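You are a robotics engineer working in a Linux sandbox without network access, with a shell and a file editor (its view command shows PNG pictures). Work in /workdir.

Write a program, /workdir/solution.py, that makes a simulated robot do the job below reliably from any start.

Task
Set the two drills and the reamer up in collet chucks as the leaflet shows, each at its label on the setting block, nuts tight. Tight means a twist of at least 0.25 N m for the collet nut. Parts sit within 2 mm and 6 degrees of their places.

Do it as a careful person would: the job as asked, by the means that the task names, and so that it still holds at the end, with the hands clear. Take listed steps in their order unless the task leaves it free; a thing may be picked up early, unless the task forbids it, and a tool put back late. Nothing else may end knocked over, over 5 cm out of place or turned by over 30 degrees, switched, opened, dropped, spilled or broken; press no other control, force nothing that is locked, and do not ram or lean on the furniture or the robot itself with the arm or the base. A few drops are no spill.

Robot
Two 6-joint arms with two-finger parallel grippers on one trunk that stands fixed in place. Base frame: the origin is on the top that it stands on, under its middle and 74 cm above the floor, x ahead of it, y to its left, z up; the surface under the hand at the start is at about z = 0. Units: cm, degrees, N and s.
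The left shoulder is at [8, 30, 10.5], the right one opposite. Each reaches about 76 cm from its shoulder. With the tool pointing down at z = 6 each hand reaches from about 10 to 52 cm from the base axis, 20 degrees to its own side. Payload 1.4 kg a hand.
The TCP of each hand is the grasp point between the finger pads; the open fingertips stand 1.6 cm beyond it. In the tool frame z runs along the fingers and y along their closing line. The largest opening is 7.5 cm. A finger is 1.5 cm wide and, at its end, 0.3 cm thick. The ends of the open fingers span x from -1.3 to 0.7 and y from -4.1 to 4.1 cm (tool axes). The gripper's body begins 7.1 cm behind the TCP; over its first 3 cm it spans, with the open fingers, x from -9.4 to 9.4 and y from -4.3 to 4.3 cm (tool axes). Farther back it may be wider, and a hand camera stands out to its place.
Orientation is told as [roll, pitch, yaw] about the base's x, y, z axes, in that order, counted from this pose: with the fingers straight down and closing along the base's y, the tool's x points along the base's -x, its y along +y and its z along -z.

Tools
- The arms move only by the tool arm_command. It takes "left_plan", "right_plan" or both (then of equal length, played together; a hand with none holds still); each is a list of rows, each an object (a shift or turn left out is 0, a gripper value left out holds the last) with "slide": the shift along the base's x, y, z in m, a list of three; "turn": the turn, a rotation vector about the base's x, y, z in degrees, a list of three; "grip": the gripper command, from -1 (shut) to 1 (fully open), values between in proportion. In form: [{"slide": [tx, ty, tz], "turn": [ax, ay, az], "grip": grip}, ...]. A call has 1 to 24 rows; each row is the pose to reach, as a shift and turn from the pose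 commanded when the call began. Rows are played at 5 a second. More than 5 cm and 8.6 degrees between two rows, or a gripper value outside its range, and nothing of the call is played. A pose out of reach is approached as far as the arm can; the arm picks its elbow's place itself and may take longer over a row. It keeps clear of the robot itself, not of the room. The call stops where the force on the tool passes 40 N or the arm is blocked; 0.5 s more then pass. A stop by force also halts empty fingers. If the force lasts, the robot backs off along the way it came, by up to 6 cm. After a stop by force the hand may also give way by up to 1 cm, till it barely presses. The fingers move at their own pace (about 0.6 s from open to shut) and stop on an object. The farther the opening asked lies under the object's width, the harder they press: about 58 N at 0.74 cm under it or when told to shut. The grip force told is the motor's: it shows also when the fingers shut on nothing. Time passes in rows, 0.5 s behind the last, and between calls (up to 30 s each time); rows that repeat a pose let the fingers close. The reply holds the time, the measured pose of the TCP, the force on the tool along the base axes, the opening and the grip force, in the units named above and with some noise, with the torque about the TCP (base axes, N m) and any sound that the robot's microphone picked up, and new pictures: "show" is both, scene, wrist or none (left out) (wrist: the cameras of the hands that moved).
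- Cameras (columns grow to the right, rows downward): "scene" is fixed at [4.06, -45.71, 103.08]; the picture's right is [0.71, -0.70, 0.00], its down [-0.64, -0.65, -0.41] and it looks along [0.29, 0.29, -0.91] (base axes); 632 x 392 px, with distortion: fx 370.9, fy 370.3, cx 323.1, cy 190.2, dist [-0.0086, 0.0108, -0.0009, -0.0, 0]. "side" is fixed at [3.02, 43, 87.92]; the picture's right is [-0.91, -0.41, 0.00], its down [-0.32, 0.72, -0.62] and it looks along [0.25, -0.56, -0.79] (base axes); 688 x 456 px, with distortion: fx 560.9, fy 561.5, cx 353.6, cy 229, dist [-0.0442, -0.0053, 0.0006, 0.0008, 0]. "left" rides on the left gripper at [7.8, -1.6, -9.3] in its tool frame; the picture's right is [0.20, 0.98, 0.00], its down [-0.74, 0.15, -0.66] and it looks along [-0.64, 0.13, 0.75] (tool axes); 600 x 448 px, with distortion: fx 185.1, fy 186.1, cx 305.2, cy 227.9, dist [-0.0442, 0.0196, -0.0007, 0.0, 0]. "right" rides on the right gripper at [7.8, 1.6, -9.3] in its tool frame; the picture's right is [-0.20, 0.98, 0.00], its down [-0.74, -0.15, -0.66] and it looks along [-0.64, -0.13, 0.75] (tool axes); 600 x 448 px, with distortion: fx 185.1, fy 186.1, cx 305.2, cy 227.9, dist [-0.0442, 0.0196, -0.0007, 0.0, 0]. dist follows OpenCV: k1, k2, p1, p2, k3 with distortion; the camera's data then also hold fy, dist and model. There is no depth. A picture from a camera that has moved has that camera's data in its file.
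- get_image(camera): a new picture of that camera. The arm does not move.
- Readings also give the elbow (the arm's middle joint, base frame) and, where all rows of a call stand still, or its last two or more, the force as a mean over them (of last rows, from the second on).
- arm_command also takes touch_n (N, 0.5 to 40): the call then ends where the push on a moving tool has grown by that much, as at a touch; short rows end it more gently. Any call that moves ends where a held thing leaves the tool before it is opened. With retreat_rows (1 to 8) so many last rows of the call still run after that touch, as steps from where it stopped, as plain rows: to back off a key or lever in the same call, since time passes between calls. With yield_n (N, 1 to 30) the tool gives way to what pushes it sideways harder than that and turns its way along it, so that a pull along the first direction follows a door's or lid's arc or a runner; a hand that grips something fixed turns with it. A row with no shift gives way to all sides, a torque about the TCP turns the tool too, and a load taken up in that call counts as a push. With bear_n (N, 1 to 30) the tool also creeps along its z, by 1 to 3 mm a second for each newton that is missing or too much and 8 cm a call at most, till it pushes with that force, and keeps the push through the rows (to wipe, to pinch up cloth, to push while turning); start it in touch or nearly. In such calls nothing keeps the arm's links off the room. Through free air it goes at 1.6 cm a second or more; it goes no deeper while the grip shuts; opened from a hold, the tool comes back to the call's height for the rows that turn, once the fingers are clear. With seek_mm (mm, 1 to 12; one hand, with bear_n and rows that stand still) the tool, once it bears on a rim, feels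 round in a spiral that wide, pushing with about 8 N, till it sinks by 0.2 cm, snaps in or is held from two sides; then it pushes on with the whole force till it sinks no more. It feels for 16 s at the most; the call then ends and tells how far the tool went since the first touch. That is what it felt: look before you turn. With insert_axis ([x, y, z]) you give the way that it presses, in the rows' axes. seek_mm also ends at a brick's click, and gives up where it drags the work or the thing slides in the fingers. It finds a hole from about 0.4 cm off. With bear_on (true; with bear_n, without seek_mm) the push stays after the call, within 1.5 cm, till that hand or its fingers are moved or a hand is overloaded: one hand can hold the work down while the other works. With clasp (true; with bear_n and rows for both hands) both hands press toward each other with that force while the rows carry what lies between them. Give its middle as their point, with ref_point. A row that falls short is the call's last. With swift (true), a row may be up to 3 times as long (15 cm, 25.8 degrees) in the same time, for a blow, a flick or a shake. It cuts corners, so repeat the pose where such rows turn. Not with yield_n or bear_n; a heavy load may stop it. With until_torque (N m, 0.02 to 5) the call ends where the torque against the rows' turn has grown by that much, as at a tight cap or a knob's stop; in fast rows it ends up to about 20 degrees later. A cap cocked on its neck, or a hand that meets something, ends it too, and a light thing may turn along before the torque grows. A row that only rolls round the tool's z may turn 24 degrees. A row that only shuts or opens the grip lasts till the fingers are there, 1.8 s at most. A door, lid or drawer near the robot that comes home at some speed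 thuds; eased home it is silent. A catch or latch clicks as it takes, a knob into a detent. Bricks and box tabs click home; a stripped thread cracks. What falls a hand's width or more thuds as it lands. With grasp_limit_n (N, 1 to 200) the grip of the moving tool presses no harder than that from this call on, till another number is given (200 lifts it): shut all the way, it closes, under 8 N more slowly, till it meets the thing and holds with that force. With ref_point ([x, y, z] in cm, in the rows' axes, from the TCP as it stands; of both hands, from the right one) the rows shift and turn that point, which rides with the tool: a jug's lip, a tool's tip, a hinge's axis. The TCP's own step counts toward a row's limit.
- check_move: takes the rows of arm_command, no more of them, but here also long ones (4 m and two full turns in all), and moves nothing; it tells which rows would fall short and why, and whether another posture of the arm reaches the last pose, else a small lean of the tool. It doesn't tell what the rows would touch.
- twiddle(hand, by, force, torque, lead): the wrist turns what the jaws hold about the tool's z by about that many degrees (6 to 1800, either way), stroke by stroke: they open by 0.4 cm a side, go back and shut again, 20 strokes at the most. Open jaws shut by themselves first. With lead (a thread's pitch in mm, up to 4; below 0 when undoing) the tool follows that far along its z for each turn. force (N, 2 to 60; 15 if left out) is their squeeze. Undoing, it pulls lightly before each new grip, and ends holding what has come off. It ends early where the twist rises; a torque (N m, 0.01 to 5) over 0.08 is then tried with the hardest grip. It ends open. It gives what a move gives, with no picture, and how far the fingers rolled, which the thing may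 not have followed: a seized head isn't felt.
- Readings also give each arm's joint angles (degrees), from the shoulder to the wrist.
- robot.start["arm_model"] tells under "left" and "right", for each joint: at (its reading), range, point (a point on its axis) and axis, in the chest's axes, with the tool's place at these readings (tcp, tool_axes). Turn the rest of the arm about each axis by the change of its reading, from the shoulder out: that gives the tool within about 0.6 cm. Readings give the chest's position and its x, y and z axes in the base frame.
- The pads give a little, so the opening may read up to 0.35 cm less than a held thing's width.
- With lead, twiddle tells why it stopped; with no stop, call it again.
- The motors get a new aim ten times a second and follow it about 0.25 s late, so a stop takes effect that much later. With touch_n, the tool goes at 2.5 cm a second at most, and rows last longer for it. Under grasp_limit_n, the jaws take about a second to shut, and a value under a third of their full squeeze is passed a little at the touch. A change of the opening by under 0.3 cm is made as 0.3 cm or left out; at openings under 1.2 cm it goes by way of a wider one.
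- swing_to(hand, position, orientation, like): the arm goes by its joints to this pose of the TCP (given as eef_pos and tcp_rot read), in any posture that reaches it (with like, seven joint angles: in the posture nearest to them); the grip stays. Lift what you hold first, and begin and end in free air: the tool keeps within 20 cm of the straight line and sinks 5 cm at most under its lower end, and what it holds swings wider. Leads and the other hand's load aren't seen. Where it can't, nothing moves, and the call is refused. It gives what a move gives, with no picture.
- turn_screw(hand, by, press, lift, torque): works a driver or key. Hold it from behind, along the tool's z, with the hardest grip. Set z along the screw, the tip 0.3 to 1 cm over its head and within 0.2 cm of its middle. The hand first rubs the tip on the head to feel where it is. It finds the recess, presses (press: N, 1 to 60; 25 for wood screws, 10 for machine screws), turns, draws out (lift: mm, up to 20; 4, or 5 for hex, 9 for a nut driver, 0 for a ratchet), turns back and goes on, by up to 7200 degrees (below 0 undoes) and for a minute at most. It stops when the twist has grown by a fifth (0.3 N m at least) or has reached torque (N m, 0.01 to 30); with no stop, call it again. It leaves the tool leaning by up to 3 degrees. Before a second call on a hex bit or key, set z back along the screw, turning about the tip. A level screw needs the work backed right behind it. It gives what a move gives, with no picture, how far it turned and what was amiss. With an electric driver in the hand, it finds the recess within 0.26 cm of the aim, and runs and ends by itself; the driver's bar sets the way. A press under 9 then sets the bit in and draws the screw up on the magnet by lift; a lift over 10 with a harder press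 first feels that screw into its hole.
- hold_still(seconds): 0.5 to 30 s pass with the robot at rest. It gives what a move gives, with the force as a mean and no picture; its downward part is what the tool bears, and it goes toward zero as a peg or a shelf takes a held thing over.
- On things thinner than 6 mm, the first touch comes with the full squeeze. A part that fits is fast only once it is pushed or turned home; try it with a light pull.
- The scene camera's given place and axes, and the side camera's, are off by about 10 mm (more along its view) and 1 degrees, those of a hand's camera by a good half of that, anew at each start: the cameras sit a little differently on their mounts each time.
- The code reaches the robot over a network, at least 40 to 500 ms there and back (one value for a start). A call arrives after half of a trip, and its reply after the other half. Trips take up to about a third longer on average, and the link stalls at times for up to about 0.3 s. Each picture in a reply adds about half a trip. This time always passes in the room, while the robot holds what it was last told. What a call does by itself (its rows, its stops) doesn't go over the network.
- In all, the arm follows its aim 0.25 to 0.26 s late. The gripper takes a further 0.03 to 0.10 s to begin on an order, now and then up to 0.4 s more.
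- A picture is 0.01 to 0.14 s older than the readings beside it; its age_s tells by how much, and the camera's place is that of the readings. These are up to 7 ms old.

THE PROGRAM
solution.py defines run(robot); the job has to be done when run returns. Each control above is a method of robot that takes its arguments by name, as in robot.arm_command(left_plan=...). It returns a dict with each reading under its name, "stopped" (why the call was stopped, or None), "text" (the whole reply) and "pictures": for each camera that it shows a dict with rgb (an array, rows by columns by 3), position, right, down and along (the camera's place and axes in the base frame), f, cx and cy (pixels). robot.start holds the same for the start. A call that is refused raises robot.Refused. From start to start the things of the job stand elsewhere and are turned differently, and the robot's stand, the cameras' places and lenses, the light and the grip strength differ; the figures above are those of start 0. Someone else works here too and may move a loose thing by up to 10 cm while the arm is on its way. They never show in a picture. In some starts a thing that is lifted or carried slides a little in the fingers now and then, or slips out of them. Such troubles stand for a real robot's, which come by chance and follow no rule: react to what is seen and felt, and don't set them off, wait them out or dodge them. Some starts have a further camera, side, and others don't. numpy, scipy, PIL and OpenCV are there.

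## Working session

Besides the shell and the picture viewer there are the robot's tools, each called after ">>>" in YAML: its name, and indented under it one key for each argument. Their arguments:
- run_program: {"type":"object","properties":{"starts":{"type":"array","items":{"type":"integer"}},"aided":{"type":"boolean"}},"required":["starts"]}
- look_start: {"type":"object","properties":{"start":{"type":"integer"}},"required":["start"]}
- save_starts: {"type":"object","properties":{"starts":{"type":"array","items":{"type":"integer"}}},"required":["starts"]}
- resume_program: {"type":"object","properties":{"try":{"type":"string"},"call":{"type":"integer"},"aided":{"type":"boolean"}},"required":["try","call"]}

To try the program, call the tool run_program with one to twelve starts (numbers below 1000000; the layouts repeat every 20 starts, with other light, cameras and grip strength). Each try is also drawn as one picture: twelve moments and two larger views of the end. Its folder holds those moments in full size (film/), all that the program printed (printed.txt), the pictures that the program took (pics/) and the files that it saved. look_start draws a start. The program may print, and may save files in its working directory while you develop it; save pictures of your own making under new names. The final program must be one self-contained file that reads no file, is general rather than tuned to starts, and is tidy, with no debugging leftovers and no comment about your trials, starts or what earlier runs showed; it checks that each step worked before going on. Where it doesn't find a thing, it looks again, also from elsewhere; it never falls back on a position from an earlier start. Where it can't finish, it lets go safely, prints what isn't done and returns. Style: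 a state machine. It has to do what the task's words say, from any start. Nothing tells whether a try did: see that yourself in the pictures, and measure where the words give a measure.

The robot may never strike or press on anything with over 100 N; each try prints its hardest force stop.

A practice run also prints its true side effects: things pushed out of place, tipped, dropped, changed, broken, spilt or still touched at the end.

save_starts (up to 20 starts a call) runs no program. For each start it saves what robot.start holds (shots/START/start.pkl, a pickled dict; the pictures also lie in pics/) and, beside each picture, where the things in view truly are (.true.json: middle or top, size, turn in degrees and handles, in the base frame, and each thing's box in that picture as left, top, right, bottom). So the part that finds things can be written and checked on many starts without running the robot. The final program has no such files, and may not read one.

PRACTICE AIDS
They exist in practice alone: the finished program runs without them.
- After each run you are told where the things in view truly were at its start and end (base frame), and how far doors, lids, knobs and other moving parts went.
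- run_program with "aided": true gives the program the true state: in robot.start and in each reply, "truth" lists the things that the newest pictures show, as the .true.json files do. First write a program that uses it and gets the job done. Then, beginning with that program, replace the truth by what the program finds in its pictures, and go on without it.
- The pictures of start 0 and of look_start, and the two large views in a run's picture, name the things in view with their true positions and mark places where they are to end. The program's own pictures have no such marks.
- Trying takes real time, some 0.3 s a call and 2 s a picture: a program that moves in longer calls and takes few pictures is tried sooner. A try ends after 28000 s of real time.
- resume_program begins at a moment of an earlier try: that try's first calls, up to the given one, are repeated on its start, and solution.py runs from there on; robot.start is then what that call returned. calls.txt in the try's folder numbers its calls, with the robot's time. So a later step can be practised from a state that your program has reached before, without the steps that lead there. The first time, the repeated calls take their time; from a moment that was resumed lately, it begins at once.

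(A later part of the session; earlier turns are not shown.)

```bash
cd /workdir && cat src/10_geometry.py src/20_shapes.py
```

```text
import itertools
from contextlib import contextmanager, suppress
from dataclasses import dataclass, replace
from enum import Enum
from functools import cache, partial

import cv2
import numpy as np
from scipy.optimize import linear_sum_assignment
from scipy.spatial import ConvexHull, cKDTree

# ---------------------------------------------------------------- geometry (cm)

X, Y, Z = np.eye(3)
DEG = np.pi / 180
DOWN = np.diag([-1.0, 1.0, -1.0])


def vec(*values):
    return np.array(values, float)


def norm(v):
    return float(np.linalg.norm(v))


def unit(v):
    return v / max(norm(v), 1e-12)


def cross(a, b):
    return vec(a[1] * b[2] - a[2] * b[1], a[2] * b[0] - a[0] * b[2], a[0] * b[1] - a[1] * b[0])


def skew(v):
    return np.array([[0, -v[2], v[1]], [v[2], 0, -v[0]], [-v[1], v[0], 0]])


def rotation(vector):
    return cv2.Rodrigues(np.array(vector, float))[0]


def rotation_vector(R):
    sine = vec(R[2, 1] - R[1, 2], R[0, 2] - R[2, 0], R[1, 0] - R[0, 1]) / 2
    cosine = (np.trace(R) - 1) / 2
    if cosine < -0.99:
        return cv2.Rodrigues(np.array(R))[0].ravel()
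    return unit(sine) * np.arctan2(norm(sine), cosine)


def about(axis, degrees):
    return rotation(axis * degrees * DEG)


def turning(a, b):
    """The least rotation that takes direction a to direction b."""
    normal = cross(a, b)
    return rotation(unit(normal) * np.arctan2(norm(normal), a @ b))


def angle(a, b):
    return np.arctan2(norm(cross(a, b)), a @ b) / DEG


def bearing(v):
    return np.arctan2(v[1], v[0]) / DEG


def wrap(degrees, period=360):
    return (degrees + period / 2) % period - period / 2


def apart(places, place):
    return np.linalg.norm((places - place)[..., :2], axis=-1)


def off_line(points, a, b):
    """The least distance from some points to the stretch from a to b."""
    shares = np.clip((points - a) @ (b - a) / ((b - a) @ (b - a)), 0, 1)
    return np.linalg.norm(points - a - np.outer(shares, b - a), axis=1).min()


class Pose:
    """A rigid placement: rotation R and position p."""
    __slots__ = ('p', 'R')

    def __init__(self, p=(0, 0, 0), R=None):
        self.p = np.array(p, float)
        self.R = np.eye(3) if R is None else R

    def __matmul__(self, other):
        if isinstance(other, Pose):
            return Pose(self.p + self.R @ other.p, self.R @ other.R)
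        return np.asarray(other, float) @ self.R.T + self.p

    @property
    def inverse(self):
        return Pose(-self.p @ self.R, self.R.T)

    @property
    def axis(self):
        return self.R[:, 2]

    def local(self, points):
        return (points - self.p) @ self.R

    def shifted(self, shift):
        return Pose(self.p + shift, self.R)

    def turned(self, R, centre):
        return Pose(centre + R @ (self.p - centre), R @ self.R)

    def nudged(self, twist):
        """Moved by a small shift and turn, both given in its own axes."""
        return Pose(self.p + self.R @ twist[:3], self.R @ rotation(twist[3:]))

    def toward(self, other, share):
        turn = rotation_vector(other.R @ self.R.T)
        return Pose(self.p + (other.p - self.p) * share, rotation(turn * share) @ self.R)

    def gap(self, other):
        """Distance and angle to another pose."""
        return norm(other.p - self.p), norm(rotation_vector(other.R @ self.R.T)) / DEG

    def twists(self):
        """Matrix taking a twist in its own axes to a twist about the origin."""
        matrix = np.zeros((6, 6))
        matrix[:3, :3] = matrix[3:, 3:] = self.R
        matrix[:3, 3:] = skew(self.p) @ self.R
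        return matrix


class Solid:
    """The convex hull of some corners."""

    def __init__(self, corners):
        self.corners = np.array(corners, float)
        self.planes = np.unique(ConvexHull(self.corners).equations.round(4), axis=0)

    @classmethod
    def box(cls, xs, ys, zs):
        return cls(list(itertools.product(xs, ys, zs)))

    @classmethod
    def cone(cls, r0, z0, r1, z1, sides=16):
        turns = np.arange(sides) * 2 * np.pi / sides
        return cls([(r * np.cos(a), r * np.sin(a), z) for r, z in ((r0, z0), (r1, z1)) for a in turns])

    def distance(self, points):
        return (points @ self.planes[:, :3].T + self.planes[:, 3]).max(-1)

    def entry(self, eye, points, grow):
        """At what share of the way from the eye to each point the solid begins; 1 where it is missed."""
        near = self.planes[:, :3] @ eye + self.planes[:, 3] - grow
        far = points @ self.planes[:, :3].T + self.planes[:, 3] - grow
        share = near / np.where(near == far, 1e-9, near - far)
        enter = np.where((near > 0) & (far <= 0), share, 0).max(1)
        leave = np.where((near <= 0) & (far > 0), share, 1).min(1)
        return np.where(~((near > 0) & (far > 0)).any(1) & (enter < leave), enter, 1)

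    def hides(self, eye, points, grow):
        return self.entry(eye, points, grow) < 1

    def tops(self, points):
        """Its height over each of some points on the bench; zero beside it or where it hangs high."""
        level, slope = points @ self.planes[:, :3].T + self.planes[:, 3], self.planes[:, 2]
        heights = -level / np.where(np.abs(slope) < 1e-3, 1e-3, slope)
        top, bottom = heights[:, slope > -1e-3].min(1), heights[:, slope <= -1e-3].max(1)
        return np.where((top > bottom) & (bottom < 10), top, 0)

    def cloud(self, spacing):
        """Points spread over its surface."""
        points = [self.corners]
        for a, b, c in self.corners[ConvexHull(self.corners).simplices]:
            n = int(max(norm(b - a), norm(c - a), norm(c - b)) / spacing * 2) + 1
            points.append([a + (b - a) * i / n + (c - a) * j / n
                           for i in range(n + 1) for j in range(n + 1 - i)])
        points = np.vstack(points)
        return points[np.unique(np.round(points / spacing), axis=0, return_index=True)[1]]


# ---------------------------------------------------------------- the arms' build

SIDES = {'left': 1.0, 'right': -1.0}
UPPER_ARM, FOREARM, WRIST_DROP = 26.4, vec(24.5, 0, 6.0), 7.4
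WRIST_TO_TCP = vec(4.4, 0, 16.63)
JOINT_MIN = vec(-148, -88, 2, -88, 2, -118)
JOINT_MAX = vec(173, 118, 175, 88, 178, 118)


def foot(side):
    return vec(6, 30 * side, 0)


def chain(side, q):
    """The tool's pose at these joint angles, and each joint's place and axis."""
    R = about(Z, -side * q[0])
    shoulder = foot(side) + R @ vec(2, 0, 10.5)
    hinge = R[:, 1]
    R = R @ about(Y, q[1])
    elbow = shoulder + R[:, 2] * UPPER_ARM
    R = R @ about(Y, q[2] - 90)
    knuckle = elbow + R @ FOREARM
    R = R @ about(Y, q[3] - 90)
    wrist, lean = knuckle - R[:, 2] * WRIST_DROP, side * R[:, 0]
    R = R @ about(X, side * (q[4] - 90)) @ about(Z, side * q[5]) @ DOWN
    places = np.array([foot(side), shoulder, elbow, knuckle, wrist, wrist])
    axes = np.array([-side * Z, hinge, hinge, hinge, lean, -side * R[:, 2]])
    return Pose(wrist + R @ WRIST_TO_TCP, R), places, axes


def joints_for(side, tool):
    """The joint angles for a tool pose, or None beyond the arm's length."""
    wrist = tool.p - tool.R @ WRIST_TO_TCP - foot(side)
    swing = bearing(wrist)
    M = about(Z, -swing) @ tool.R @ DOWN
    pitch = np.arctan2(M[0, 2], M[2, 2])
    out = np.hypot(wrist[0], wrist[1]) - 2 + WRIST_DROP * np.sin(pitch)
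    up = wrist[2] - 10.5 + WRIST_DROP * np.cos(pitch)
    fore = norm(FOREARM)
    cosine = (out * out + up * up - UPPER_ARM ** 2 - fore ** 2) / (2 * UPPER_ARM * fore)
    if abs(cosine) > 1:
        return None
    bend = np.arccos(cosine)
    shoulder = np.arctan2(out, up) - np.arctan2(fore * np.sin(bend), UPPER_ARM + fore * cosine)
    elbow = bend + np.arctan2(FOREARM[2], FOREARM[0])
    lean = -np.arcsin(np.clip(M[1, 2], -1, 1))
    roll = np.arctan2(M[1, 0], M[1, 1])
    return vec(-side * swing * DEG, shoulder, elbow, pitch + np.pi - shoulder - elbow,
               np.pi / 2 + side * lean, side * roll) / DEG


def slack(q):
    """Degrees left before a joint's stop, a stretched elbow or a folded wrist."""
    if q is None:
        return -180.0
    return min((q - JOINT_MIN).min(), (JOINT_MAX - q).min(), (q[2] - 25) / 2, 72 - abs(q[4] - 90))


# ---------------------------------------------------------------- what things look like
# An outline is a list of rows: a point, the direction of the edge there (the inside lies
# to its left), and how the colour changes outward (zeros: in any way).
# A skin is a list of rows: a point, the way it faces, and the tint expected there.

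ANY = (0, 0, 0)
BRIGHTENS = (0.58, 0.58, 0.58)
DARKENS = (-0.58, -0.58, -0.58)
CLEAR, SOLID, SHINY, LIGHT, DARK, RED, BLUE, YELLOW = range(8)
FADES = {RED: (-0.5, 0.6, 0.6), BLUE: (0.8, 0.5, -0.3), YELLOW: (-0.45, -0.1, 0.89)}


def line(a, b, count, change=ANY, trim=0.08):
    a, b = np.array(a, float), np.array(b, float)
    shares = np.linspace(trim, 1 - trim, count)[:, None]
    return np.hstack([a + (b - a) * shares, np.tile(np.r_[unit(b - a), change], (count, 1))])


def ring(radius, z, count, change=ANY, centre=(0, 0), span=(0, 360)):
    a = (span[0] + (span[1] - span[0]) * (np.arange(count) + 0.5) / count) * DEG
    return np.c_[centre[0] + radius * np.cos(a), centre[1] + radius * np.sin(a), z + 0 * a,
                 -np.sin(a), np.cos(a), 0 * a, np.tile(change, (count, 1))]


def polygon(corners, spacing, change=ANY, trim=0.08):
    corners = np.array(corners, float)
    return np.vstack([line(a, b, int(norm(b - a) / spacing) + 2, change, trim)
                      for a, b in zip(corners, np.roll(corners, -1, 0))])


def rectangle(xs, ys, z, spacing, change=ANY, trim=0.08):
    corners = [(xs[0], ys[0], z), (xs[1], ys[0], z), (xs[1], ys[1], z), (xs[0], ys[1], z)]
    return polygon(corners, spacing, change, trim)


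def flanks(eye, r0, z0, r1, z1, count, change=ANY):
    """The two sides of a cone's silhouette."""
    cosine = (r0 + (r1 - r0) / (z1 - z0) * (eye[2] - z0)) / max(np.hypot(eye[0], eye[1]), 1e-6)
    if abs(cosine) > 0.95:
        return np.zeros((0, 9))
    sides = []
    for sign in (1, -1):
        a = np.arctan2(eye[1], eye[0]) + sign * np.arccos(cosine)
        ends = [(r * np.cos(a), r * np.sin(a), z) for r, z in ((r0, z0), (r1, z1))]
        sides.append(line(*ends[::sign], count, change, 0.12))
    return np.vstack(sides)


def face(rows, tint, facing=Z):
    """Skin at the points of an outline, all facing one way."""
    return np.c_[rows[:, :3], np.tile(np.r_[facing, tint], (len(rows), 1))]


def wall(rows, tint, rise=0):
    """Skin at the points of a level outline, facing outward and so many degrees upward."""
    facing = np.cross(rows[:, 3:6], Z) * np.cos(rise * DEG) + Z * np.sin(rise * DEG)
    return np.c_[rows[:, :3], facing, np.full(len(rows), tint)]


def sphere(count):
    z, a = np.linspace(-1, 1, count), np.arange(count) * 2.39996
    return np.c_[np.sqrt(1 - z * z) * np.cos(a), np.sqrt(1 - z * z) * np.sin(a), z]


SIGHT_LINES = sphere(160)


class Shape:
    """Solids, skin, fixed edges, round flanks, rims and patterned places; z is the axis, the origin at the foot."""

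    def __init__(self, solids, skin, edges, cones=(), rims=(), marks=(), round=False):
        self.solids, self.cones, self.marks, self.round = solids, cones, marks, round
        self.skin, self.edges = np.vstack(skin), np.vstack(edges)
        self.rims = np.vstack(rims) if rims else np.zeros((0, 9))
        self.corners = np.vstack([solid.corners for solid in solids])
        self.centre = (self.corners.min(0) + self.corners.max(0)) / 2
        self.reach = np.linalg.norm(self.corners - self.centre, axis=1).max()
        self.height = self.corners[:, 2].max()
        self.cloud = np.vstack([solid.cloud(np.interp(self.reach, (20, 25, 130), (0.6, 1.5, 2.5))) for solid in solids])
        self.shown = np.array([self.showing(way) for way in SIGHT_LINES], np.float32)

    def showing(self, way):
        """How much each point of the skin counts when seen from one direction."""
        points, halo = self.skin[:, :3], self.skin[:, 6] == CLEAR
        ends = points - way * 50 * halo[:, None] + way * 0.45 * ~halo[:, None]
        covered = np.any([np.where(halo, solid.hides(way * 900, ends, 0.15), solid.hides(way * 900, ends, -0.1))
                          for solid in self.solids], 0)
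        return ~covered * np.where(halo, 1, np.maximum(self.skin[:, 3:6] @ way, 0))

    def outline(self, eye):
        """Rims count only where they are silhouette: the side faces one way, the end the other."""
        outward = np.cross(self.rims[:, 3:6], Z)
        sight = eye - self.rims[:, :3]
        end_seen = sight[:, 2] * (self.rims[:, 2] - self.height / 2) > 0
        rims = self.rims[((outward * sight).sum(1) > 0) != end_seen].copy()
        rims[eye[2] < rims[:, 2], 3:6] *= -1
        return np.vstack([self.edges, rims] + [flanks(eye, *cone) for cone in self.cones])


SOCKET_PITCH, BLOCK_TOP = 8.5, 4.8
COLOURS = (RED, BLUE, YELLOW)
SHANK, CHUCK_LENGTH, COLLET_LENGTH, TOOL_LENGTH, NUT_HEIGHT = 4.0, 9.0, 3.5, 10.5, 2.5


class BlockShape(Shape):
    RAILS, RAIL_TOP = ((-2.92, -2.22), (2.22, 2.92)), 5.6

    def __init__(self):
        xs, ys, z = (-13, 13), (-4.95, 3.35), BLOCK_TOP
        solids = [Solid.box(xs, ys, (0, z)), Solid.box((-16.2, 16.2), (-2.6, 1.6), (0, 1.2))]
        solids += [Solid.box((-12.8, 12.8), rail, (z, self.RAIL_TOP)) for rail in self.RAILS]
        skin = [face(line((-12, y, self.RAIL_TOP), (12, y, self.RAIL_TOP), 5), DARK) for y in (-2.55, 2.55)]
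        skin += [face(line((-12, 0, z), (12, 0, z), 6, trim=0), LIGHT), wall(rectangle((-14, 14), (-6, 4.4), z, 5), CLEAR, 45)]
        edges = [rectangle(xs, ys, z, 1.0)]
        for k, colour in enumerate(COLOURS):
            x, y = (k - 1) * SOCKET_PITCH - 3.02, -3.94
            skin.append(face(ring(0.3, z, 8, centre=(x, y)), colour))
            edges.append(ring(1.02, z, 14, centre=((k - 1) * SOCKET_PITCH, 0)))
            edges.append(rectangle((x - 0.75, x + 0.75), (y - 0.82, y + 0.82), z, 0.6, FADES[colour], 0.2))
        super().__init__(solids, skin, edges, marks=[*solids[2:], Solid.box(xs, (-4.95, -2.9), (z - 0.1, z))])

    def outline(self, eye):
        rails = []
        for front, back in self.RAILS:
            low = BLOCK_TOP if eye[1] < front else self.RAIL_TOP
            high = BLOCK_TOP if eye[1] > back else self.RAIL_TOP
            rails += [line((-12.8, front, low), (12.8, front, low), 22, BRIGHTENS, 0.03),
                      line((12.8, back, high), (-12.8, back, high), 22, BRIGHTENS, 0.03)]
        return np.vstack([self.edges] + rails)


class ChuckShape(Shape):
    FLANGE_TOP = 5.5

    def __init__(self):
        half = np.arcsin(2.1 / 2.5) / DEG
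        x, top = 2.5 * np.cos(half * DEG), self.FLANGE_TOP
        arcs = ((-half, half), (180 - half, 180 + half))
        self.flange = np.array([about(Z, a) @ X * 2.5 for arc in arcs for a in np.linspace(*arc, 7)])
        solids = [Solid.cone(0.9, 0, 0.9, SHANK), Solid([*self.flange + Z * SHANK, *self.flange + Z * top]),
                  Solid.cone(1.6, top, 1.56, CHUCK_LENGTH)]
        skin = [wall(ring(1.5, 6.6, 10), SOLID), wall(ring(1.5, 8.3, 14), LIGHT), wall(ring(2.05, 4.8, 20), DARK),
                face(ring(1.95, 5.4, 14), DARK), face(ring(1.7, SHANK, 10), DARK, -Z), face(ring(1.35, 9, 8), SOLID),
                wall(ring(0.7, 0.7, 8), SHINY), wall(ring(0.7, 2.2, 8), SHINY)]
        skin += [wall(ring(*where, 10), CLEAR, rise) for *where, rise in
                 ((1.6, 2.4, 0), (1.0, -0.6, -60), (3.0, 3.9, 0), (3.0, 5.7, 0), (2.2, 7.7, 0), (1.8, 9.6, 45))]
        rims = [ring(2.5, z, 11, BRIGHTENS, span=arc) for z in (SHANK, top) for arc in arcs] + [ring(0.87, 0, 14)]
        rims += [line((s * x, s * 2.1, z), (-s * x, s * 2.1, z), 5, BRIGHTENS) for z in (SHANK, top) for s in (1, -1)]
        edges = [ring(1.53, CHUCK_LENGTH, 22), ring(1.24, CHUCK_LENGTH, 22, BRIGHTENS), ring(1.58, top, 16)]
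        super().__init__(solids, skin, edges, [(1.6, top, 1.58, CHUCK_LENGTH, 8), (0.9, 0, 0.9, SHANK, 6)], rims)

    def outline(self, eye):
        """The flange's sides lie at the corners that stand out farthest."""
        sights, sides = self.flange - eye * (1, 1, 0), []
        aside = np.cross(eye, sights)[:, 2] / np.linalg.norm(sights, axis=1)
        for corner, sign in ((aside.argmax(), 1), (aside.argmin(), -1)) if np.hypot(*eye[:2]) > 4 else ():
            ends = self.flange[corner] + np.outer((SHANK, self.FLANGE_TOP), Z)
            sides.append(line(*ends[::sign], 5, BRIGHTENS, 0.15))
        return np.vstack([super().outline(eye), *sides])


def collet_shape(bore, colour):
    solids = [Solid.cone(0.87, 0, 1.23, 2.5),
              Solid([*Solid.cone(1.23, 2.5, 1.26, 3.2).corners, *Solid.cone(1.26, 3.2, 1.12, COLLET_LENGTH).corners])]
    skin = [wall(ring((bore + 1.25) / 2, 3.45, 16), colour, 70), wall(ring(1.22, 2.85, 8), colour),
            wall(ring(0.85, 1.2, 10), SHINY), face(ring((bore + 0.95) / 2, 0, 12), LIGHT, -Z),
            wall(ring(1.6, 1.5, 10), CLEAR), wall(ring(1.6, 3.8, 12), CLEAR, 45)]
    fades = np.array(FADES[colour])
    edges = [ring(bore + 0.17, COLLET_LENGTH, 14, -fades), ring(1.12, COLLET_LENGTH, 22, fades),
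             ring(1.26, 3.2, 22, -fades), ring(1.23, 2.48, 22, fades),
             ring(0.87, 0, 18), ring(bore + 0.02, 0, 12, DARKENS)]
    return Shape(solids, skin, edges, [(0.87, 0, 1.21, 2.4, 4)], round=True)


def tool_shape(radius, tint):
    skin = [wall(ring(radius / 2, z, 6), tint) for z in np.arange(0.5, TOOL_LENGTH)]
    skin += [wall(ring(radius + 0.6, z, 8), CLEAR) for z in (1, 3, 5, 7, 9)]
    skin += [wall(ring(0.2, z, 3), CLEAR, rise) for z, rise in ((-0.6, -90), (TOOL_LENGTH + 0.6, 90))]
    return Shape([Solid.cone(radius, 0, radius, TOOL_LENGTH - 0.2, 8)], skin, [np.zeros((0, 9))],
                 [(radius, 0, radius, 5.5, 12), (radius, 5.5, radius, 10, 8)],
                 [ring(radius, 0, 12), ring(radius * 0.9, TOOL_LENGTH - 0.2, 12)], round=True)


def nut_shape():
    skin = [face(ring(1.5, 2.4, 14), DARK), face(ring(0.9, 2.4, 6), DARK), wall(ring(1.9, 1.2, 14), DARK),
            wall(ring(2.5, 2.7, 14), CLEAR, 45), wall(ring(2.5, -0.2, 14), CLEAR, -45), wall(ring(2.6, 1.2, 14), CLEAR)]
    skin.append(face(ring(1.8, 0, 14), DARK, -Z))
    edges = [ring(0.84, NUT_HEIGHT, 14), ring(1.6, 0, 26, DARKENS)]
    body = Solid([*Solid.cone(2.03, 0, 2.03, 2.35).corners, *Solid.cone(2.03, 2.35, 1.85, NUT_HEIGHT).corners[16:]])
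    return Shape([body], skin, edges,
                 [(2.02, 0, 2.02, 2.35, 5, BRIGHTENS)], [ring(2.02, 0, 30, BRIGHTENS), ring(2.02, 2.35, 30)], round=True)


def box_halo(xs, ys, top):
    xs, ys = np.add(xs, (-0.8, 0.8)), np.add(ys, (-0.8, 0.8))
    return np.vstack([wall(rectangle(xs, ys, top + 0.5, 3), CLEAR, 45), wall(rectangle(xs, ys, -0.3, 3), CLEAR, -45)])


CHUCK_HOLES = [vec(x, 0, 0.6) for x in (-7.74, 0, 7.74)]
COLLET_HOLES = [vec(x, -3, 0.45) for x in (-6.2, 0, 6.2)]
TOOL_HOLES = [vec(x, 3, 0.4) for x in (-6.2, 0, 6.2)]


def chuck_stand_shape():
    xs, ys, top = (-11, 11), (-3.5, 3.5), 4.6
    skin = [face(rectangle((-10.2, 10.2), (-2.7, 2.7), top, 2), LIGHT), box_halo(xs, ys, top),
            wall(rectangle(xs, ys, 1, 4), SOLID)]
    edges = [rectangle(xs, ys, top, 1.0), rectangle(xs, ys, 0, 1.5)]
    edges += [ring(1.06, top, 12, BRIGHTENS, hole) for hole in CHUCK_HOLES]
    return Shape([Solid.box(xs, ys, (0, top))], skin, edges)


def tool_stand_shape():
    xs, high, low = (-9.5, 9.5), 3.4, 1.53
    skin = [face(rectangle((-8.7, 8.7), (0.8, 4.7), high, 2.5), LIGHT), face(rectangle((-8.7, 8.7), (-4.8, -1.2), low, 2.5), LIGHT),
            box_halo(xs, (-5.5, 5.5), 2.5)]
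    edges = [rectangle(xs, (0, 5.5), high, 1.2), rectangle(xs, (-5.5, 0), low, 1.2)]
    edges += [ring(1.08, low, 12, BRIGHTENS, hole) for hole in COLLET_HOLES]
    return Shape([Solid.box(xs, (0, 5.5), (0, high)), Solid.box(xs, (-5.5, 5.5), (0, low))], skin, edges)


def leaflet_shape():
    sheet = np.array([(-21, -9.65, 0), (21, -9.65, 0), (21, 3.6, 26.5), (-21, 3.6, 26.5)])
    inner = sheet.mean(0) + (sheet - sheet.mean(0)) * 0.92
    skin = [face(polygon(inner, 4), LIGHT, unit(vec(0, -2, 1))), wall(line((-21, -11, 0), (21, -11, 0), 14), CLEAR, -45)]
    skin += [wall(line((x, -9 if x > 0 else -5, 1), (x, -5 if x > 0 else -9, 1), 4), CLEAR) for x in (-22.3, 22.3)]
    corners = np.array([*sheet, (-21, 9.65, 0), (21, 9.65, 0)])
    return Shape([Solid(corners)], skin, [polygon(sheet, 1.5)], marks=[Solid(corners * 1.07)])


def robot_stand_shape():
    solids = [Solid.cone(5, 0, 4.6, 12), Solid([*Solid.cone(3.5, 10, 3.5, 11).corners, *Solid.cone(3.5, 69, 3.5, 70).corners - 20 * X])]
    for side in SIDES.values():
        solids += [Solid(Solid.box((-4, 4), (-10.2, 10.2), (0, 1)).corners + foot(side)),
                   Solid(Solid.cone(4.6, 0, 4.6, 8).corners + foot(side))]
    return obstacle(solids)


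def obstacle(solids):
    return Shape(solids, [np.zeros((0, 7))], [np.zeros((0, 9))])


ROBOT_STAND, WALL = robot_stand_shape(), obstacle([Solid.box((-130, 130), (0, 0.5), (0, 50))])
BLOCK, CHUCK, NUT = BlockShape(), ChuckShape(), nut_shape()
CHUCK_STAND, TOOL_STAND, LEAFLET = chuck_stand_shape(), tool_stand_shape(), leaflet_shape()
TOOL_RADII = (0.6, 0.4, 0.5)
COLLETS = [collet_shape(radius, colour) for radius, colour in zip(TOOL_RADII, COLOURS)]
TOOLS = [tool_shape(radius, tint) for radius, tint in zip(TOOL_RADII, (YELLOW, DARK, LIGHT))]


@dataclass(frozen=True)
class Hold:
    """How the pads take a part."""
    height: float      # where on its axis
    depth: float       # how far beyond the TCP that is
    width: float       # the opening there
    roll: float = 0.0  # a right angle for closing along the axis
    play: float = 2.1  # how much wider the fingers come

    @property
    def opening(self):
        return self.width + self.play

    def fits(self, width):
        return abs(width - self.width) < 0.2 + 0.08 * self.width

    def grasp(self, azimuth, pitch):
        """The tool's pose in the part's frame, leaning from its axis toward the azimuth."""
        R = about(Z, azimuth) @ about(Y, -pitch) @ about(Z, self.roll) @ DOWN
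        return Pose(Z * self.height - R[:, 2] * self.depth, R)


@dataclass(eq=False)
class Kind:
    """A kind of part: how it is held, and how it sits in a chuck."""
    name: str
    shape: Shape
    holds: tuple       # the first is the one for setting it in
    seat: float        # the height of its foot above the chuck's foot
    entry: float       # how far above its seat it meets what it goes into
    least: float       # the likeness from which a picture from afar is taken to show it
    sure: float        # the rating from which close pictures are


NUT_HOLD = Hold(1.5, 0.8, 4.05)
CHUCK_HOLDS = Hold(7.6, 0.35, 3.18), Hold(4.75, 0.2, 4.6), Hold(2.2, 0.3, 1.75)
COLLET_HOLDS = Hold(3.1, 0.8, 2.45), Hold(2.3, 0.8, 2.42), Hold(COLLET_LENGTH / 2, 0.8, COLLET_LENGTH, 90)
CHUCK_KIND = Kind('chuck', CHUCK, CHUCK_HOLDS, 0.0, SHANK, 0.5, 0.76)
NUT_KIND = Kind('nut', NUT, (NUT_HOLD, Hold(NUT_HEIGHT / 2, 1.5, NUT_HEIGHT, 90)), 8.56, 7.6, 0.55, 0.72)
COLLET_KINDS = [Kind(size + ' collet', shape, COLLET_HOLDS, 6.65, 2.35, 0.38, 0.54)
                for size, shape in zip(('large', 'small', 'medium'), COLLETS)]
TOOL_KINDS = [Kind(name, shape, tuple(Hold(height, 0.0, 2 * radius - 0.12) for height in (6.8, 4.0, 9.3, 1.2)),
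                   5.65, 4.5, 0.3, 0.92)
              for name, shape, radius in zip(('spot drill', 'twist drill', 'reamer'), TOOLS, TOOL_RADII)]
STEPS = ([CHUCK_KIND] * 3, COLLET_KINDS, TOOL_KINDS, [NUT_KIND] * 3)


class HandShape:
    """The gripper in the tool frame; the left one mirrors the right."""
    # Finger (-1 or 1), the ends of a silhouette edge, points on it, least opening that shows it.
    EDGES = ((-1, (0.77, -2.0, -4.64), (0.77, -0.68, -1.47), 10, 0),
             (-1, (0.75, -0.54, -0.72), (0.76, -0.21, 1.08), 5, 0),
             (-1, (0.63, -2.29, -6.51), (0.65, -2.27, -5.1), 5, 0),
             (-1, (-1.15, -0.01, 0.71), (-4.85, -0.23, -3.4), 10, 3),
             (-1, (0.61, -0.07, 1.42), (0.5, -0.05, 1.48), 2, 3),
             (1, (0.74, 0.19, 1.08), (0.73, 0.52, -0.73), 5, 0),
             (1, (0.75, 0.67, -1.48), (0.77, 2.39, -5.66), 12, 0),
             (1, (-6.05, 0.22, -4.68), (-1.1, -0.1, 0.71), 10, 6),
             (1, (0.6, -0.05, 1.42), (0.7, 0.1, 1.35), 2, 3),
             (1, (0.0, 2.29, -6.27), (-3.0, 2.32, -6.25), 6, 6))
    TIP = Solid([(0.75, 0, 1.55), (0.75, 0.2, 1.55), (-0.4, 0, 1.55), (-0.4, 0.2, 1.55),
                 (0.75, 0, -1.1), (0.75, 0.6, -1.1), (-2.8, 0, -1.1), (-2.8, 0.6, -1.1)])
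    ROOT = Solid([(0.75, 0, -1.1), (0.75, 0.6, -1.1), (-2.8, 0, -1.1), (-2.8, 0.6, -1.1),
                  (0.75, 2.4, -5.3), (-6.6, 2.4, -5.3), (-6.6, 0, -5.3),
                  (0.75, 0, -7.2), (0.75, 2.4, -7.2), (-8, 0, -7.2), (-8, 2.4, -7.2)])
    BODY = (Solid.box((-9.5, 0.8), (-4.4, 4.4), (-10.2, -6.3)), Solid.box((-7.5, -1.3), (-3.1, 3.1), (-20, -10)))

    BALLS = np.array([(0, 0, -2), (-4, 0, -7), (6, 0, -9.3)])

    def __init__(self, side):
        self.mirror = vec(1, -side, 1)
        self.camera = Solid([*Solid.box((5.9, 9.8), (-0.3, 3.5), (-11.6, -7.5)).corners * self.mirror,
                             *Solid.box((0, 1), (-1, 1), (-13, -9)).corners])
        self.width = 7.5
        self.solids = ()

    def outline(self, eye):
        rows = []
        for finger, a, b, count, least in self.EDGES:
            if self.width >= least:
                ends = (np.array([b, a]) + finger * self.width / 2 * Y) * self.mirror
                rows.append(line(*ends[::int(self.mirror[1])], count, BRIGHTENS, 0))
        return np.vstack(rows)

    def extremes(self, width):
        """The corners of the fingertips, and those of all the rest."""
        tips, roots = (np.vstack([(solid.corners + width / 2 * Y) * (1, sign, 1) for sign in (1, -1)])
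                       for solid in (self.TIP, self.ROOT))
        return tips, np.vstack([roots, self.camera.corners, *(solid.corners for solid in self.BODY)])

    def gaps(self, points, width):
        """How far points given in the tool frame are from the gripper."""
        folded = np.c_[points[:, 0], np.abs(points[:, 1]) - width / 2, points[:, 2]]
        return np.min([solid.distance(folded) for solid in (self.TIP, self.ROOT)] +
                      [solid.distance(points) for solid in (*self.BODY, self.camera)], 0)

    def hides(self, eye, points, grow):
        hidden = np.any([solid.hides(eye, points, grow) for solid in self.BODY], 0)
        for finger in (1, -1):
            flip, shift = vec(1, finger, 1), self.width / 2 * Y
            for solid in (self.TIP, self.ROOT):
                hidden |= solid.hides(eye * flip - shift, points * flip - shift, grow)
        return hidden
```

```bash
cd /workdir && cat src/30_vision.py src/40_belief.py
```

```text
# ---------------------------------------------------------------- pictures

def grid(xs, ys, step, z=0.0):
    return np.stack(np.meshgrid(np.arange(xs[0], xs[1] + 1e-6, step), np.arange(ys[0], ys[1] + 1e-6, step), [z]), -1).reshape(-1, 3)


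class View:
    """One picture with its lens; the colours are scaled by those of the bench top."""
    BENCH = vec(78, 95, 115)

    def __init__(self, camera, picture, posture):
        self.camera, self.posture, self.eye = camera, posture, camera.pose.p
        self.size = vec(*np.shape(picture['rgb'])[1::-1])
        self.focal = vec(picture['f'], picture.get('fy', picture['f']))
        self.middle = vec(picture['cx'], picture['cy'])
        self.dist = np.array(picture.get('dist', np.zeros(5)), float)
        self.image = np.asarray(picture['rgb'], np.float32)
        self.image *= (self.BENCH / self.bench_colour()).astype(np.float32)
        self.blurs = {0: self.image}

    def bench_colour(self):
        """The bluest wide patch of the bench in view; failing that, what this camera saw before."""
        points = self.camera.pose.local(grid((0, 56), (-66, 50), 1.0))
        colours = sample(self.image, self.pixels(points[self.frames(points)])) + 1
        if len(colours) > 300:
            blueness = np.log(colours[:, 2] / colours[:, 0])
            top = np.percentile(blueness, 85)
            if self.camera.bench is None or top > np.log(self.camera.bench[2] / self.camera.bench[0]) - 0.1:
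                self.camera.bench = np.median(colours[np.abs(blueness - top + 0.03) < 0.08], 0)
        return self.BENCH if self.camera.bench is None else self.camera.bench

    def tint_maps(self, shaded):
        """How well each pixel passes for each tint, from -1 to 1; where shaded, dark means darker."""
        red, green, blue = np.log((self.blurred(0.6) + 4) / (self.BENCH + 4).astype(np.float32)).transpose(2, 0, 1)
        light, warm = (red + green + blue) / 3, red - blue
        black, neutral = np.tanh((-0.9 - light) / 0.15), np.tanh((warm - 0.13) / 0.06)
        solid = np.maximum(np.tanh((np.abs(warm) - 0.15) / 0.06), black)
        dark = np.maximum(black, np.minimum(neutral, np.tanh((-0.3 * shaded - light) / (0.2 + 0.15 * shaded))))
        return np.stack([-solid, solid, solid, np.minimum(neutral, np.tanh((light - 0.05) / 0.15)), dark,
                         np.tanh((red - green - 0.3 * (green - blue) - 0.35) / 0.08), np.tanh((-warm - 0.13) / 0.06),
                         np.tanh((green - blue - 0.47) / 0.1)])

    def blurred(self, sigma):
        if sigma not in self.blurs:
            self.blurs[sigma] = cv2.GaussianBlur(self.image, (0, 0), sigma)
        return self.blurs[sigma]

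    def pixels(self, points):
        """Where points given in the camera's frame appear."""
        depth = np.maximum(points[..., 2], 0.01)
        x, y = np.clip(points[..., 0] / depth, -4, 4), np.clip(points[..., 1] / depth, -4, 4)
        k1, k2, p1, p2, k3 = self.dist
        r = x * x + y * y
        bent = np.minimum(r, 4.5)
        scale = 1 + bent * (k1 + bent * (k2 + bent * k3))
        return np.stack([x * scale + 2 * p1 * x * y + p2 * (r + 2 * x * x),
                         y * scale + p1 * (r + 2 * y * y) + 2 * p2 * x * y], -1) * self.focal + self.middle

    def frames(self, points, border=4):
        """Which points given in the camera's frame fall inside the picture."""
        uv = self.pixels(points)
        ahead = (points[..., 2] > 2) & (np.abs(points[..., :2]).max(-1) < 2 * points[..., 2])
        return ahead & (uv > border).all(-1) & (uv < self.size - 1 - border).all(-1)

    def ends(self):
        """Where the lines of sight through every fourth pixel meet the bench."""
        pose = self.camera.pose
        rays = self.rays(grid((1.5, self.size[0]), (1.5, self.size[1]), 4)[:, :2]) @ pose.R.T
        return pose.p + rays * (pose.p[2] / np.maximum(-rays[:, 2], 0.1))[:, None]

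    def spread(self, values, grow):
        """A picture of values that are given for every fourth pixel, with the high ones grown."""
        small = values.astype(np.float32).reshape(int((self.size[1] + 2.5) / 4), -1)
        return cv2.dilate(cv2.resize(small, tuple(self.size.astype(int))), np.ones((grow, grow)))

    def rays(self, uv):
        matrix = np.array([[self.focal[0], 0, self.middle[0]], [0, self.focal[1], self.middle[1]], [0, 0, 1]])
        flat = cv2.undistortPointsIter(np.asarray(uv, float).reshape(-1, 1, 2), matrix, self.dist,
                                       None, None, (3, 30, 1e-5))[:, 0]
        return np.c_[flat, np.ones(len(flat))]


def sample(image, uv):
    """The image's values at any array of pixel places."""
    flat = np.asarray(uv, np.float32).reshape(-1, 2)
    grid = np.resize(flat, (len(flat) // 1024 + 1, 1024, 2))
    values = cv2.remap(image, grid, None, cv2.INTER_LINEAR, borderMode=cv2.BORDER_REPLICATE)
    return values.reshape(-1, *image.shape[2:])[:len(flat)].reshape(uv.shape[:-1] + image.shape[2:])


def contrast(step, change):
    """How well colour steps across edges agree with the expected change."""
    signed = np.maximum(np.einsum('...c,...c', step, change), 0)
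    return np.where(change.any(-1), signed, np.sqrt(np.einsum('...c,...c', step, step)))


@dataclass
class Fit:
    """A shape laid over a picture."""
    pose: Pose                 # of the shape, in the camera's frame
    offset: np.ndarray         # from the expected pose, in units of its uncertainty
    information: np.ndarray    # what the edges tell about that offset
    support: float             # the share of its outline that lies on edges
    length: float              # of the outline in view, in pixels


def merit(fit):
    return fit.support - 0.004 * fit.offset @ fit.offset if fit else 0.0


class Aligner:
    """Fits a shape's outline to a picture, starting from an uncertain pose."""
    SWELL = 0.35

    def __init__(self, view, shape, pose, spread, hidden):
        self.view, self.shape, self.pose, self.spread, self.hidden = view, shape, pose, spread, hidden

    def placed(self, offset):
        return self.pose.nudged(self.spread @ offset)

    def seen_edges(self, pose):
        edges = self.shape.outline(pose.local(np.zeros(3)))
        edges = edges[self.view.frames(pose @ edges[:, :3])]
        return edges[~self.hidden(pose, edges[:, :3])] if len(edges) else edges

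    def project(self, pose, edges):
        """Pixels, outward normals, pixels per cm along the edge, and pixel motion per offset."""
        steps = np.concatenate([np.zeros((1, len(edges), 3)), edges[None, :, 3:6],
                                np.broadcast_to(np.eye(3)[:, None], (3, len(edges), 3))])
        uv = self.view.pixels(pose @ (edges[:, :3] + 0.01 * steps))
        along, slide = (uv[1] - uv[0]) * 100, (uv[2:] - uv[0]).transpose(1, 2, 0) * 100
        scale = np.linalg.norm(along, axis=1) + 1e-9
        normals = np.c_[-along[:, 1], along[:, 0]] / scale[:, None]
        motion = np.concatenate([slide, np.cross(edges[:, None, :3], slide)], 2) @ self.spread
        return uv[0], normals, scale, motion

    def search(self, edges, doubt, keep):
        """The most promising offsets, by sampling from coarse to fine."""
        edges = edges[::len(edges) // 130 + 1]
        uv, normals, _, motion = self.project(self.pose, edges)
        across = np.einsum('nk,nkj->nj', normals, motion)
        rng = np.random.default_rng(0)
        offsets = rng.standard_normal((int(np.clip(30 * doubt ** 2, 200, 2500)), 6)) * 1.3
        offsets[0] = 0
        for blur in [b for b in (3, 2) if doubt > 2 * b] + [1.2, 1.2]:
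            places = uv + np.einsum('nkj,sj->snk', motion, offsets)
            image = self.view.blurred(blur)
            step = contrast(sample(image, places + normals * blur) - sample(image, places - normals * blur),
                            edges[:, 6:])
            score = (step / (step + 10)).mean(1) - 0.003 * (offsets ** 2).sum(1)
            best = []
            for i in np.argsort(-score)[:300]:
                if all(np.abs(across @ (offsets[i] - other)).mean() > 0.6 * blur for other in best):
                    best.append(offsets[i])
                    if len(best) == 10:
                        break
            local = np.linalg.cholesky(np.linalg.inv(np.eye(6) + across.T @ across / len(uv) / (0.5 * blur) ** 2))
            offsets = np.vstack([best, np.repeat(best, 50, 0) + rng.standard_normal((50 * len(best), 6)) @ local.T])
        return best[:keep]

    def nearest_edges(self, uv, normals, change, sigma):
        """For each point the distance to the likeliest edge along its normal, and that edge's weight."""
        reach = int(max(5 * sigma, 5)) + 2
        steps = np.arange(-reach, reach + 1) * 0.5
        places = uv[:, None] + steps[:, None] * normals[:, None]
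        along = (normals[:, ::-1] * (1, -1))[:, None]
        profile = sample(self.view.image, np.stack([places - along, places, places + along])).mean(0)
        slope = contrast(profile[:, 2:] - profile[:, :-2], change[:, None])
        before, peak, after, steps = slope[:, :-2], slope[:, 1:-1], slope[:, 2:], steps[2:-2]
        score = ((peak >= before) & (peak > after)) * peak / (peak + 12) * np.exp(-0.5 * (steps / sigma) ** 2)
        at = np.arange(len(uv)), score.argmax(1)
        before, peak, after = before[at], peak[at], after[at]
        distance = steps[at[1]] + np.clip(0.25 * (before - after) / np.minimum(before - 2 * peak + after, -1e-6), -1, 1)
        return distance, (score[at] > 0) * peak ** 2 / (peak ** 2 + 40)

    def refine(self, offset, sigmas):
        """Pull the outline onto the edges. It may also swell as a whole, since blur shifts them."""
        edges = self.seen_edges(self.placed(offset))
        if len(edges) < 8:
            return None
        state = np.r_[offset, 0]
        for sigma in sigmas:
            pose = self.placed(state[:6])
            uv, normals, _, motion = self.project(pose, edges)
            pixels_per_cm = np.median(self.view.focal[0] / (pose @ edges[:, :3])[:, 2])
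            sigma = np.hypot(sigma, 0.05 * pixels_per_cm)
            distance, weight = self.nearest_edges(uv + normals * state[6] * self.SWELL, normals, edges[:, 6:], sigma)
            gaps = np.linalg.norm(np.diff(uv, axis=0), axis=1)
            span = np.minimum(np.minimum(np.r_[gaps, 6], np.r_[6, gaps]), 6) + 0.01
            weight = weight / (1 + (distance / (0.7 * sigma)) ** 2) ** 2
            trust = weight * span / max(12, span.sum() / 40) / 0.25 ** 2
            across = np.c_[np.einsum('nk,nkj->nj', normals, motion), np.full(len(uv), self.SWELL)]
            told = across.T @ (across * trust[:, None])
            state = state + np.linalg.solve(told + np.eye(7), across.T @ (trust * distance) - state)
        information = told[:6, :6] - np.outer(told[6, :6], told[6, :6]) / (told[6, 6] + 1)
        return Fit(self.placed(state[:6]), state[:6], information, (weight @ span) / span.sum(), span.sum())

    def run(self, tries=3):
        edges = self.seen_edges(self.pose)
        if len(edges) < 8:
            return None
        _, normals, _, motion = self.project(self.pose, edges)
        doubt = np.sqrt((np.einsum('nk,nkj->nj', normals, motion) ** 2).sum(1).mean())
        starts = self.search(edges, doubt, tries) if doubt > 1.0 else [np.zeros(6)]
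        fits = [self.refine(start, (2, 1.5, 1.2, 1, 1)) for start in starts]
        return max(filter(None, fits), key=merit, default=None)


# ---------------------------------------------------------------- what is believed about the cell

def spread_of(shift, turn):
    """Standard deviations of a pose: cm and degrees, one number or three each."""
    return np.r_[np.broadcast_to(shift, 3), np.broadcast_to(turn, 3) * DEG]


def doubt(shape, R, shift, turn, spin=0.0, pivot=None):
    """The spread of a shape's pose: along and about its carrier's axes, and about its own axis."""
    turns = np.c_[R.T * turn, Z * spin] * DEG
    turns[2] *= not shape.round
    return np.block([[R.T * shift, skew(shape.centre if pivot is None else pivot) @ turns], [np.zeros((3, 3)), turns]])


class Filter:
    """One Kalman filter over the errors of the arms, the cameras and every thing's pose."""

    def __init__(self):
        self.covariance = np.zeros((0, 0))
        self.members = []

    def enrol(self, member, deviations):
        start = len(self.covariance)
        member.slot = slice(start, start + len(deviations))
        self.covariance = np.pad(self.covariance, (0, len(deviations)))
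        self.members.append(member)
        self.reset(member.slot, deviations)

    def reset(self, slot, deviations, kept=0.0):
        self.covariance[slot] *= kept
        self.covariance[:, slot] *= kept
        self.loosen(slot, np.asarray(deviations) * np.sqrt(1 - kept * kept))

    def loosen(self, slot, deviations):
        deviations = np.diag(deviations) if np.ndim(deviations) == 1 else deviations
        self.covariance[slot, slot] += deviations @ deviations.T

    @contextmanager
    def supposing(self):
        """Whatever is taken in meanwhile is forgotten afterwards."""
        covariance, states = self.covariance.copy(), [dict(vars(member)) for member in self.members]
        yield
        self.covariance = covariance
        for member, state in zip(self.members, states):
            vars(member).update(state)

    def blank(self):
        return np.zeros((6, len(self.covariance)))

    def spread(self, jacobian):
        return np.linalg.cholesky(jacobian @ self.covariance @ jacobian.T + np.diag([1e-6] * 3 + [1e-8] * 3))

    def absorb(self, jacobian, spread, fit):
        gain = np.linalg.solve(spread, jacobian @ self.covariance).T
        self.covariance -= gain @ (np.eye(6) - np.linalg.inv(np.eye(6) + fit.information)) @ gain.T
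        self.correct(gain @ fit.offset)

    def observe(self, row, surprise, deviation):
        """Take in one measured number, which depends on the errors as the row tells."""
        gain = self.covariance @ row / (row @ self.covariance @ row + deviation ** 2)
        self.covariance -= np.outer(gain, row @ self.covariance)
        self.correct(gain * surprise)

    def correct(self, correction):
        for member in self.members:
            member.correct(correction[member.slot])


class Thing:
    """A rigid thing, placed in the base frame or carried by an arm."""

    def __init__(self, kalman, name, shape, placement, deviations, carrier=None):
        self.kalman, self.name, self.shape = kalman, name, shape
        self.placement, self.carrier = placement, carrier
        kalman.enrol(self, deviations)

    @property
    def pose(self):
        return self.carrier.pose @ self.placement if self.carrier else self.placement

    @property
    def centre(self):
        return self.pose @ self.shape.centre

    def put(self, placement, deviations, carrier=None):
        self.placement, self.carrier = placement, carrier
        self.kalman.reset(self.slot, deviations)

    def correct(self, twist):
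        self.placement = self.placement.nudged(twist)

    def jacobian(self):
        matrix = self.carrier.jacobian() if self.carrier else self.kalman.blank()
        matrix[:, self.slot] = self.pose.twists()
        return matrix


class Camera(Thing):
    def __init__(self, kalman, name, placement, deviations, carrier=None):
        super().__init__(kalman, name, None, placement, deviations, carrier)
        self.bench = None


class Linkage:
    """Where a hand truly is, given its joint readings: a shifted foot, offsets, sag and play."""
    SAG = vec(0, 0.3, 0, -0.35, -0.3, -0.08)
    SAG_FREE = vec(0, 0, 100, 70, 90, 0)
    PLAY = vec(0.13, 0.1, 0.1, 0.14, 0.14, 0.16)

    def __init__(self, kalman, side):
        self.kalman, self.side = kalman, side
        self.errors = np.r_[np.zeros(12), self.SAG, np.zeros(6)]
        self.q = self.pose = None
        kalman.enrol(self, np.r_[spread_of((0.7, 0.5, 0.25), (0.4, 0.7, 0.3)),
                                 0.7, 0.7, 0.7, 1.6, 1.6, 1.6, np.full(6, 0.15), self.PLAY])

    def solve(self, q):
        e = self.errors
        tool, places, axes = chain(self.side, q + e[6:12] + e[12:18] * (q - self.SAG_FREE) * DEG + e[18:])
        base = Pose(foot(self.side) + e[:3], rotation(e[3:6])) @ Pose(-foot(self.side))
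        return base @ tool, base @ places, axes @ base.R.T

    def move_to(self, q, play=None):
        if self.q is not None and np.abs(q - self.q).max() > 0.05:
            kept = 0.8 * np.exp(-np.abs(q - self.q).max() / 20)
            self.kalman.reset(slice(self.slot.stop - 6, self.slot.stop), self.PLAY, kept)
            play = self.errors[18:] * kept if play is None else play
        if play is not None:
            self.errors = np.r_[self.errors[:18], play]
        self.q = q
        self.correct(0)

    def correct(self, step):
        self.errors = self.errors + step
        self.pose, self.places, self.axes = self.solve(self.q)

    def jacobian(self):
        joints = np.vstack([np.cross(self.places, self.axes).T, self.axes.T]) * DEG
        matrix = self.kalman.blank()
        matrix[:, self.slot] = np.hstack([Pose(foot(self.side)).twists(), joints,
                                          joints * (self.q - self.SAG_FREE) * DEG, joints])
        return matrix

    def joints_for(self, tool):
        """The joint readings at which the hand truly has this pose, or None."""
        e = self.errors
        base = Pose(foot(self.side) + e[:3], rotation(e[3:6])) @ Pose(-foot(self.side))
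        q = joints_for(self.side, base.inverse @ tool)
        if q is None:
            return None
        return q - e[6:12] - e[12:18] * (q - e[6:12] - self.SAG_FREE) * DEG - e[18:]
```

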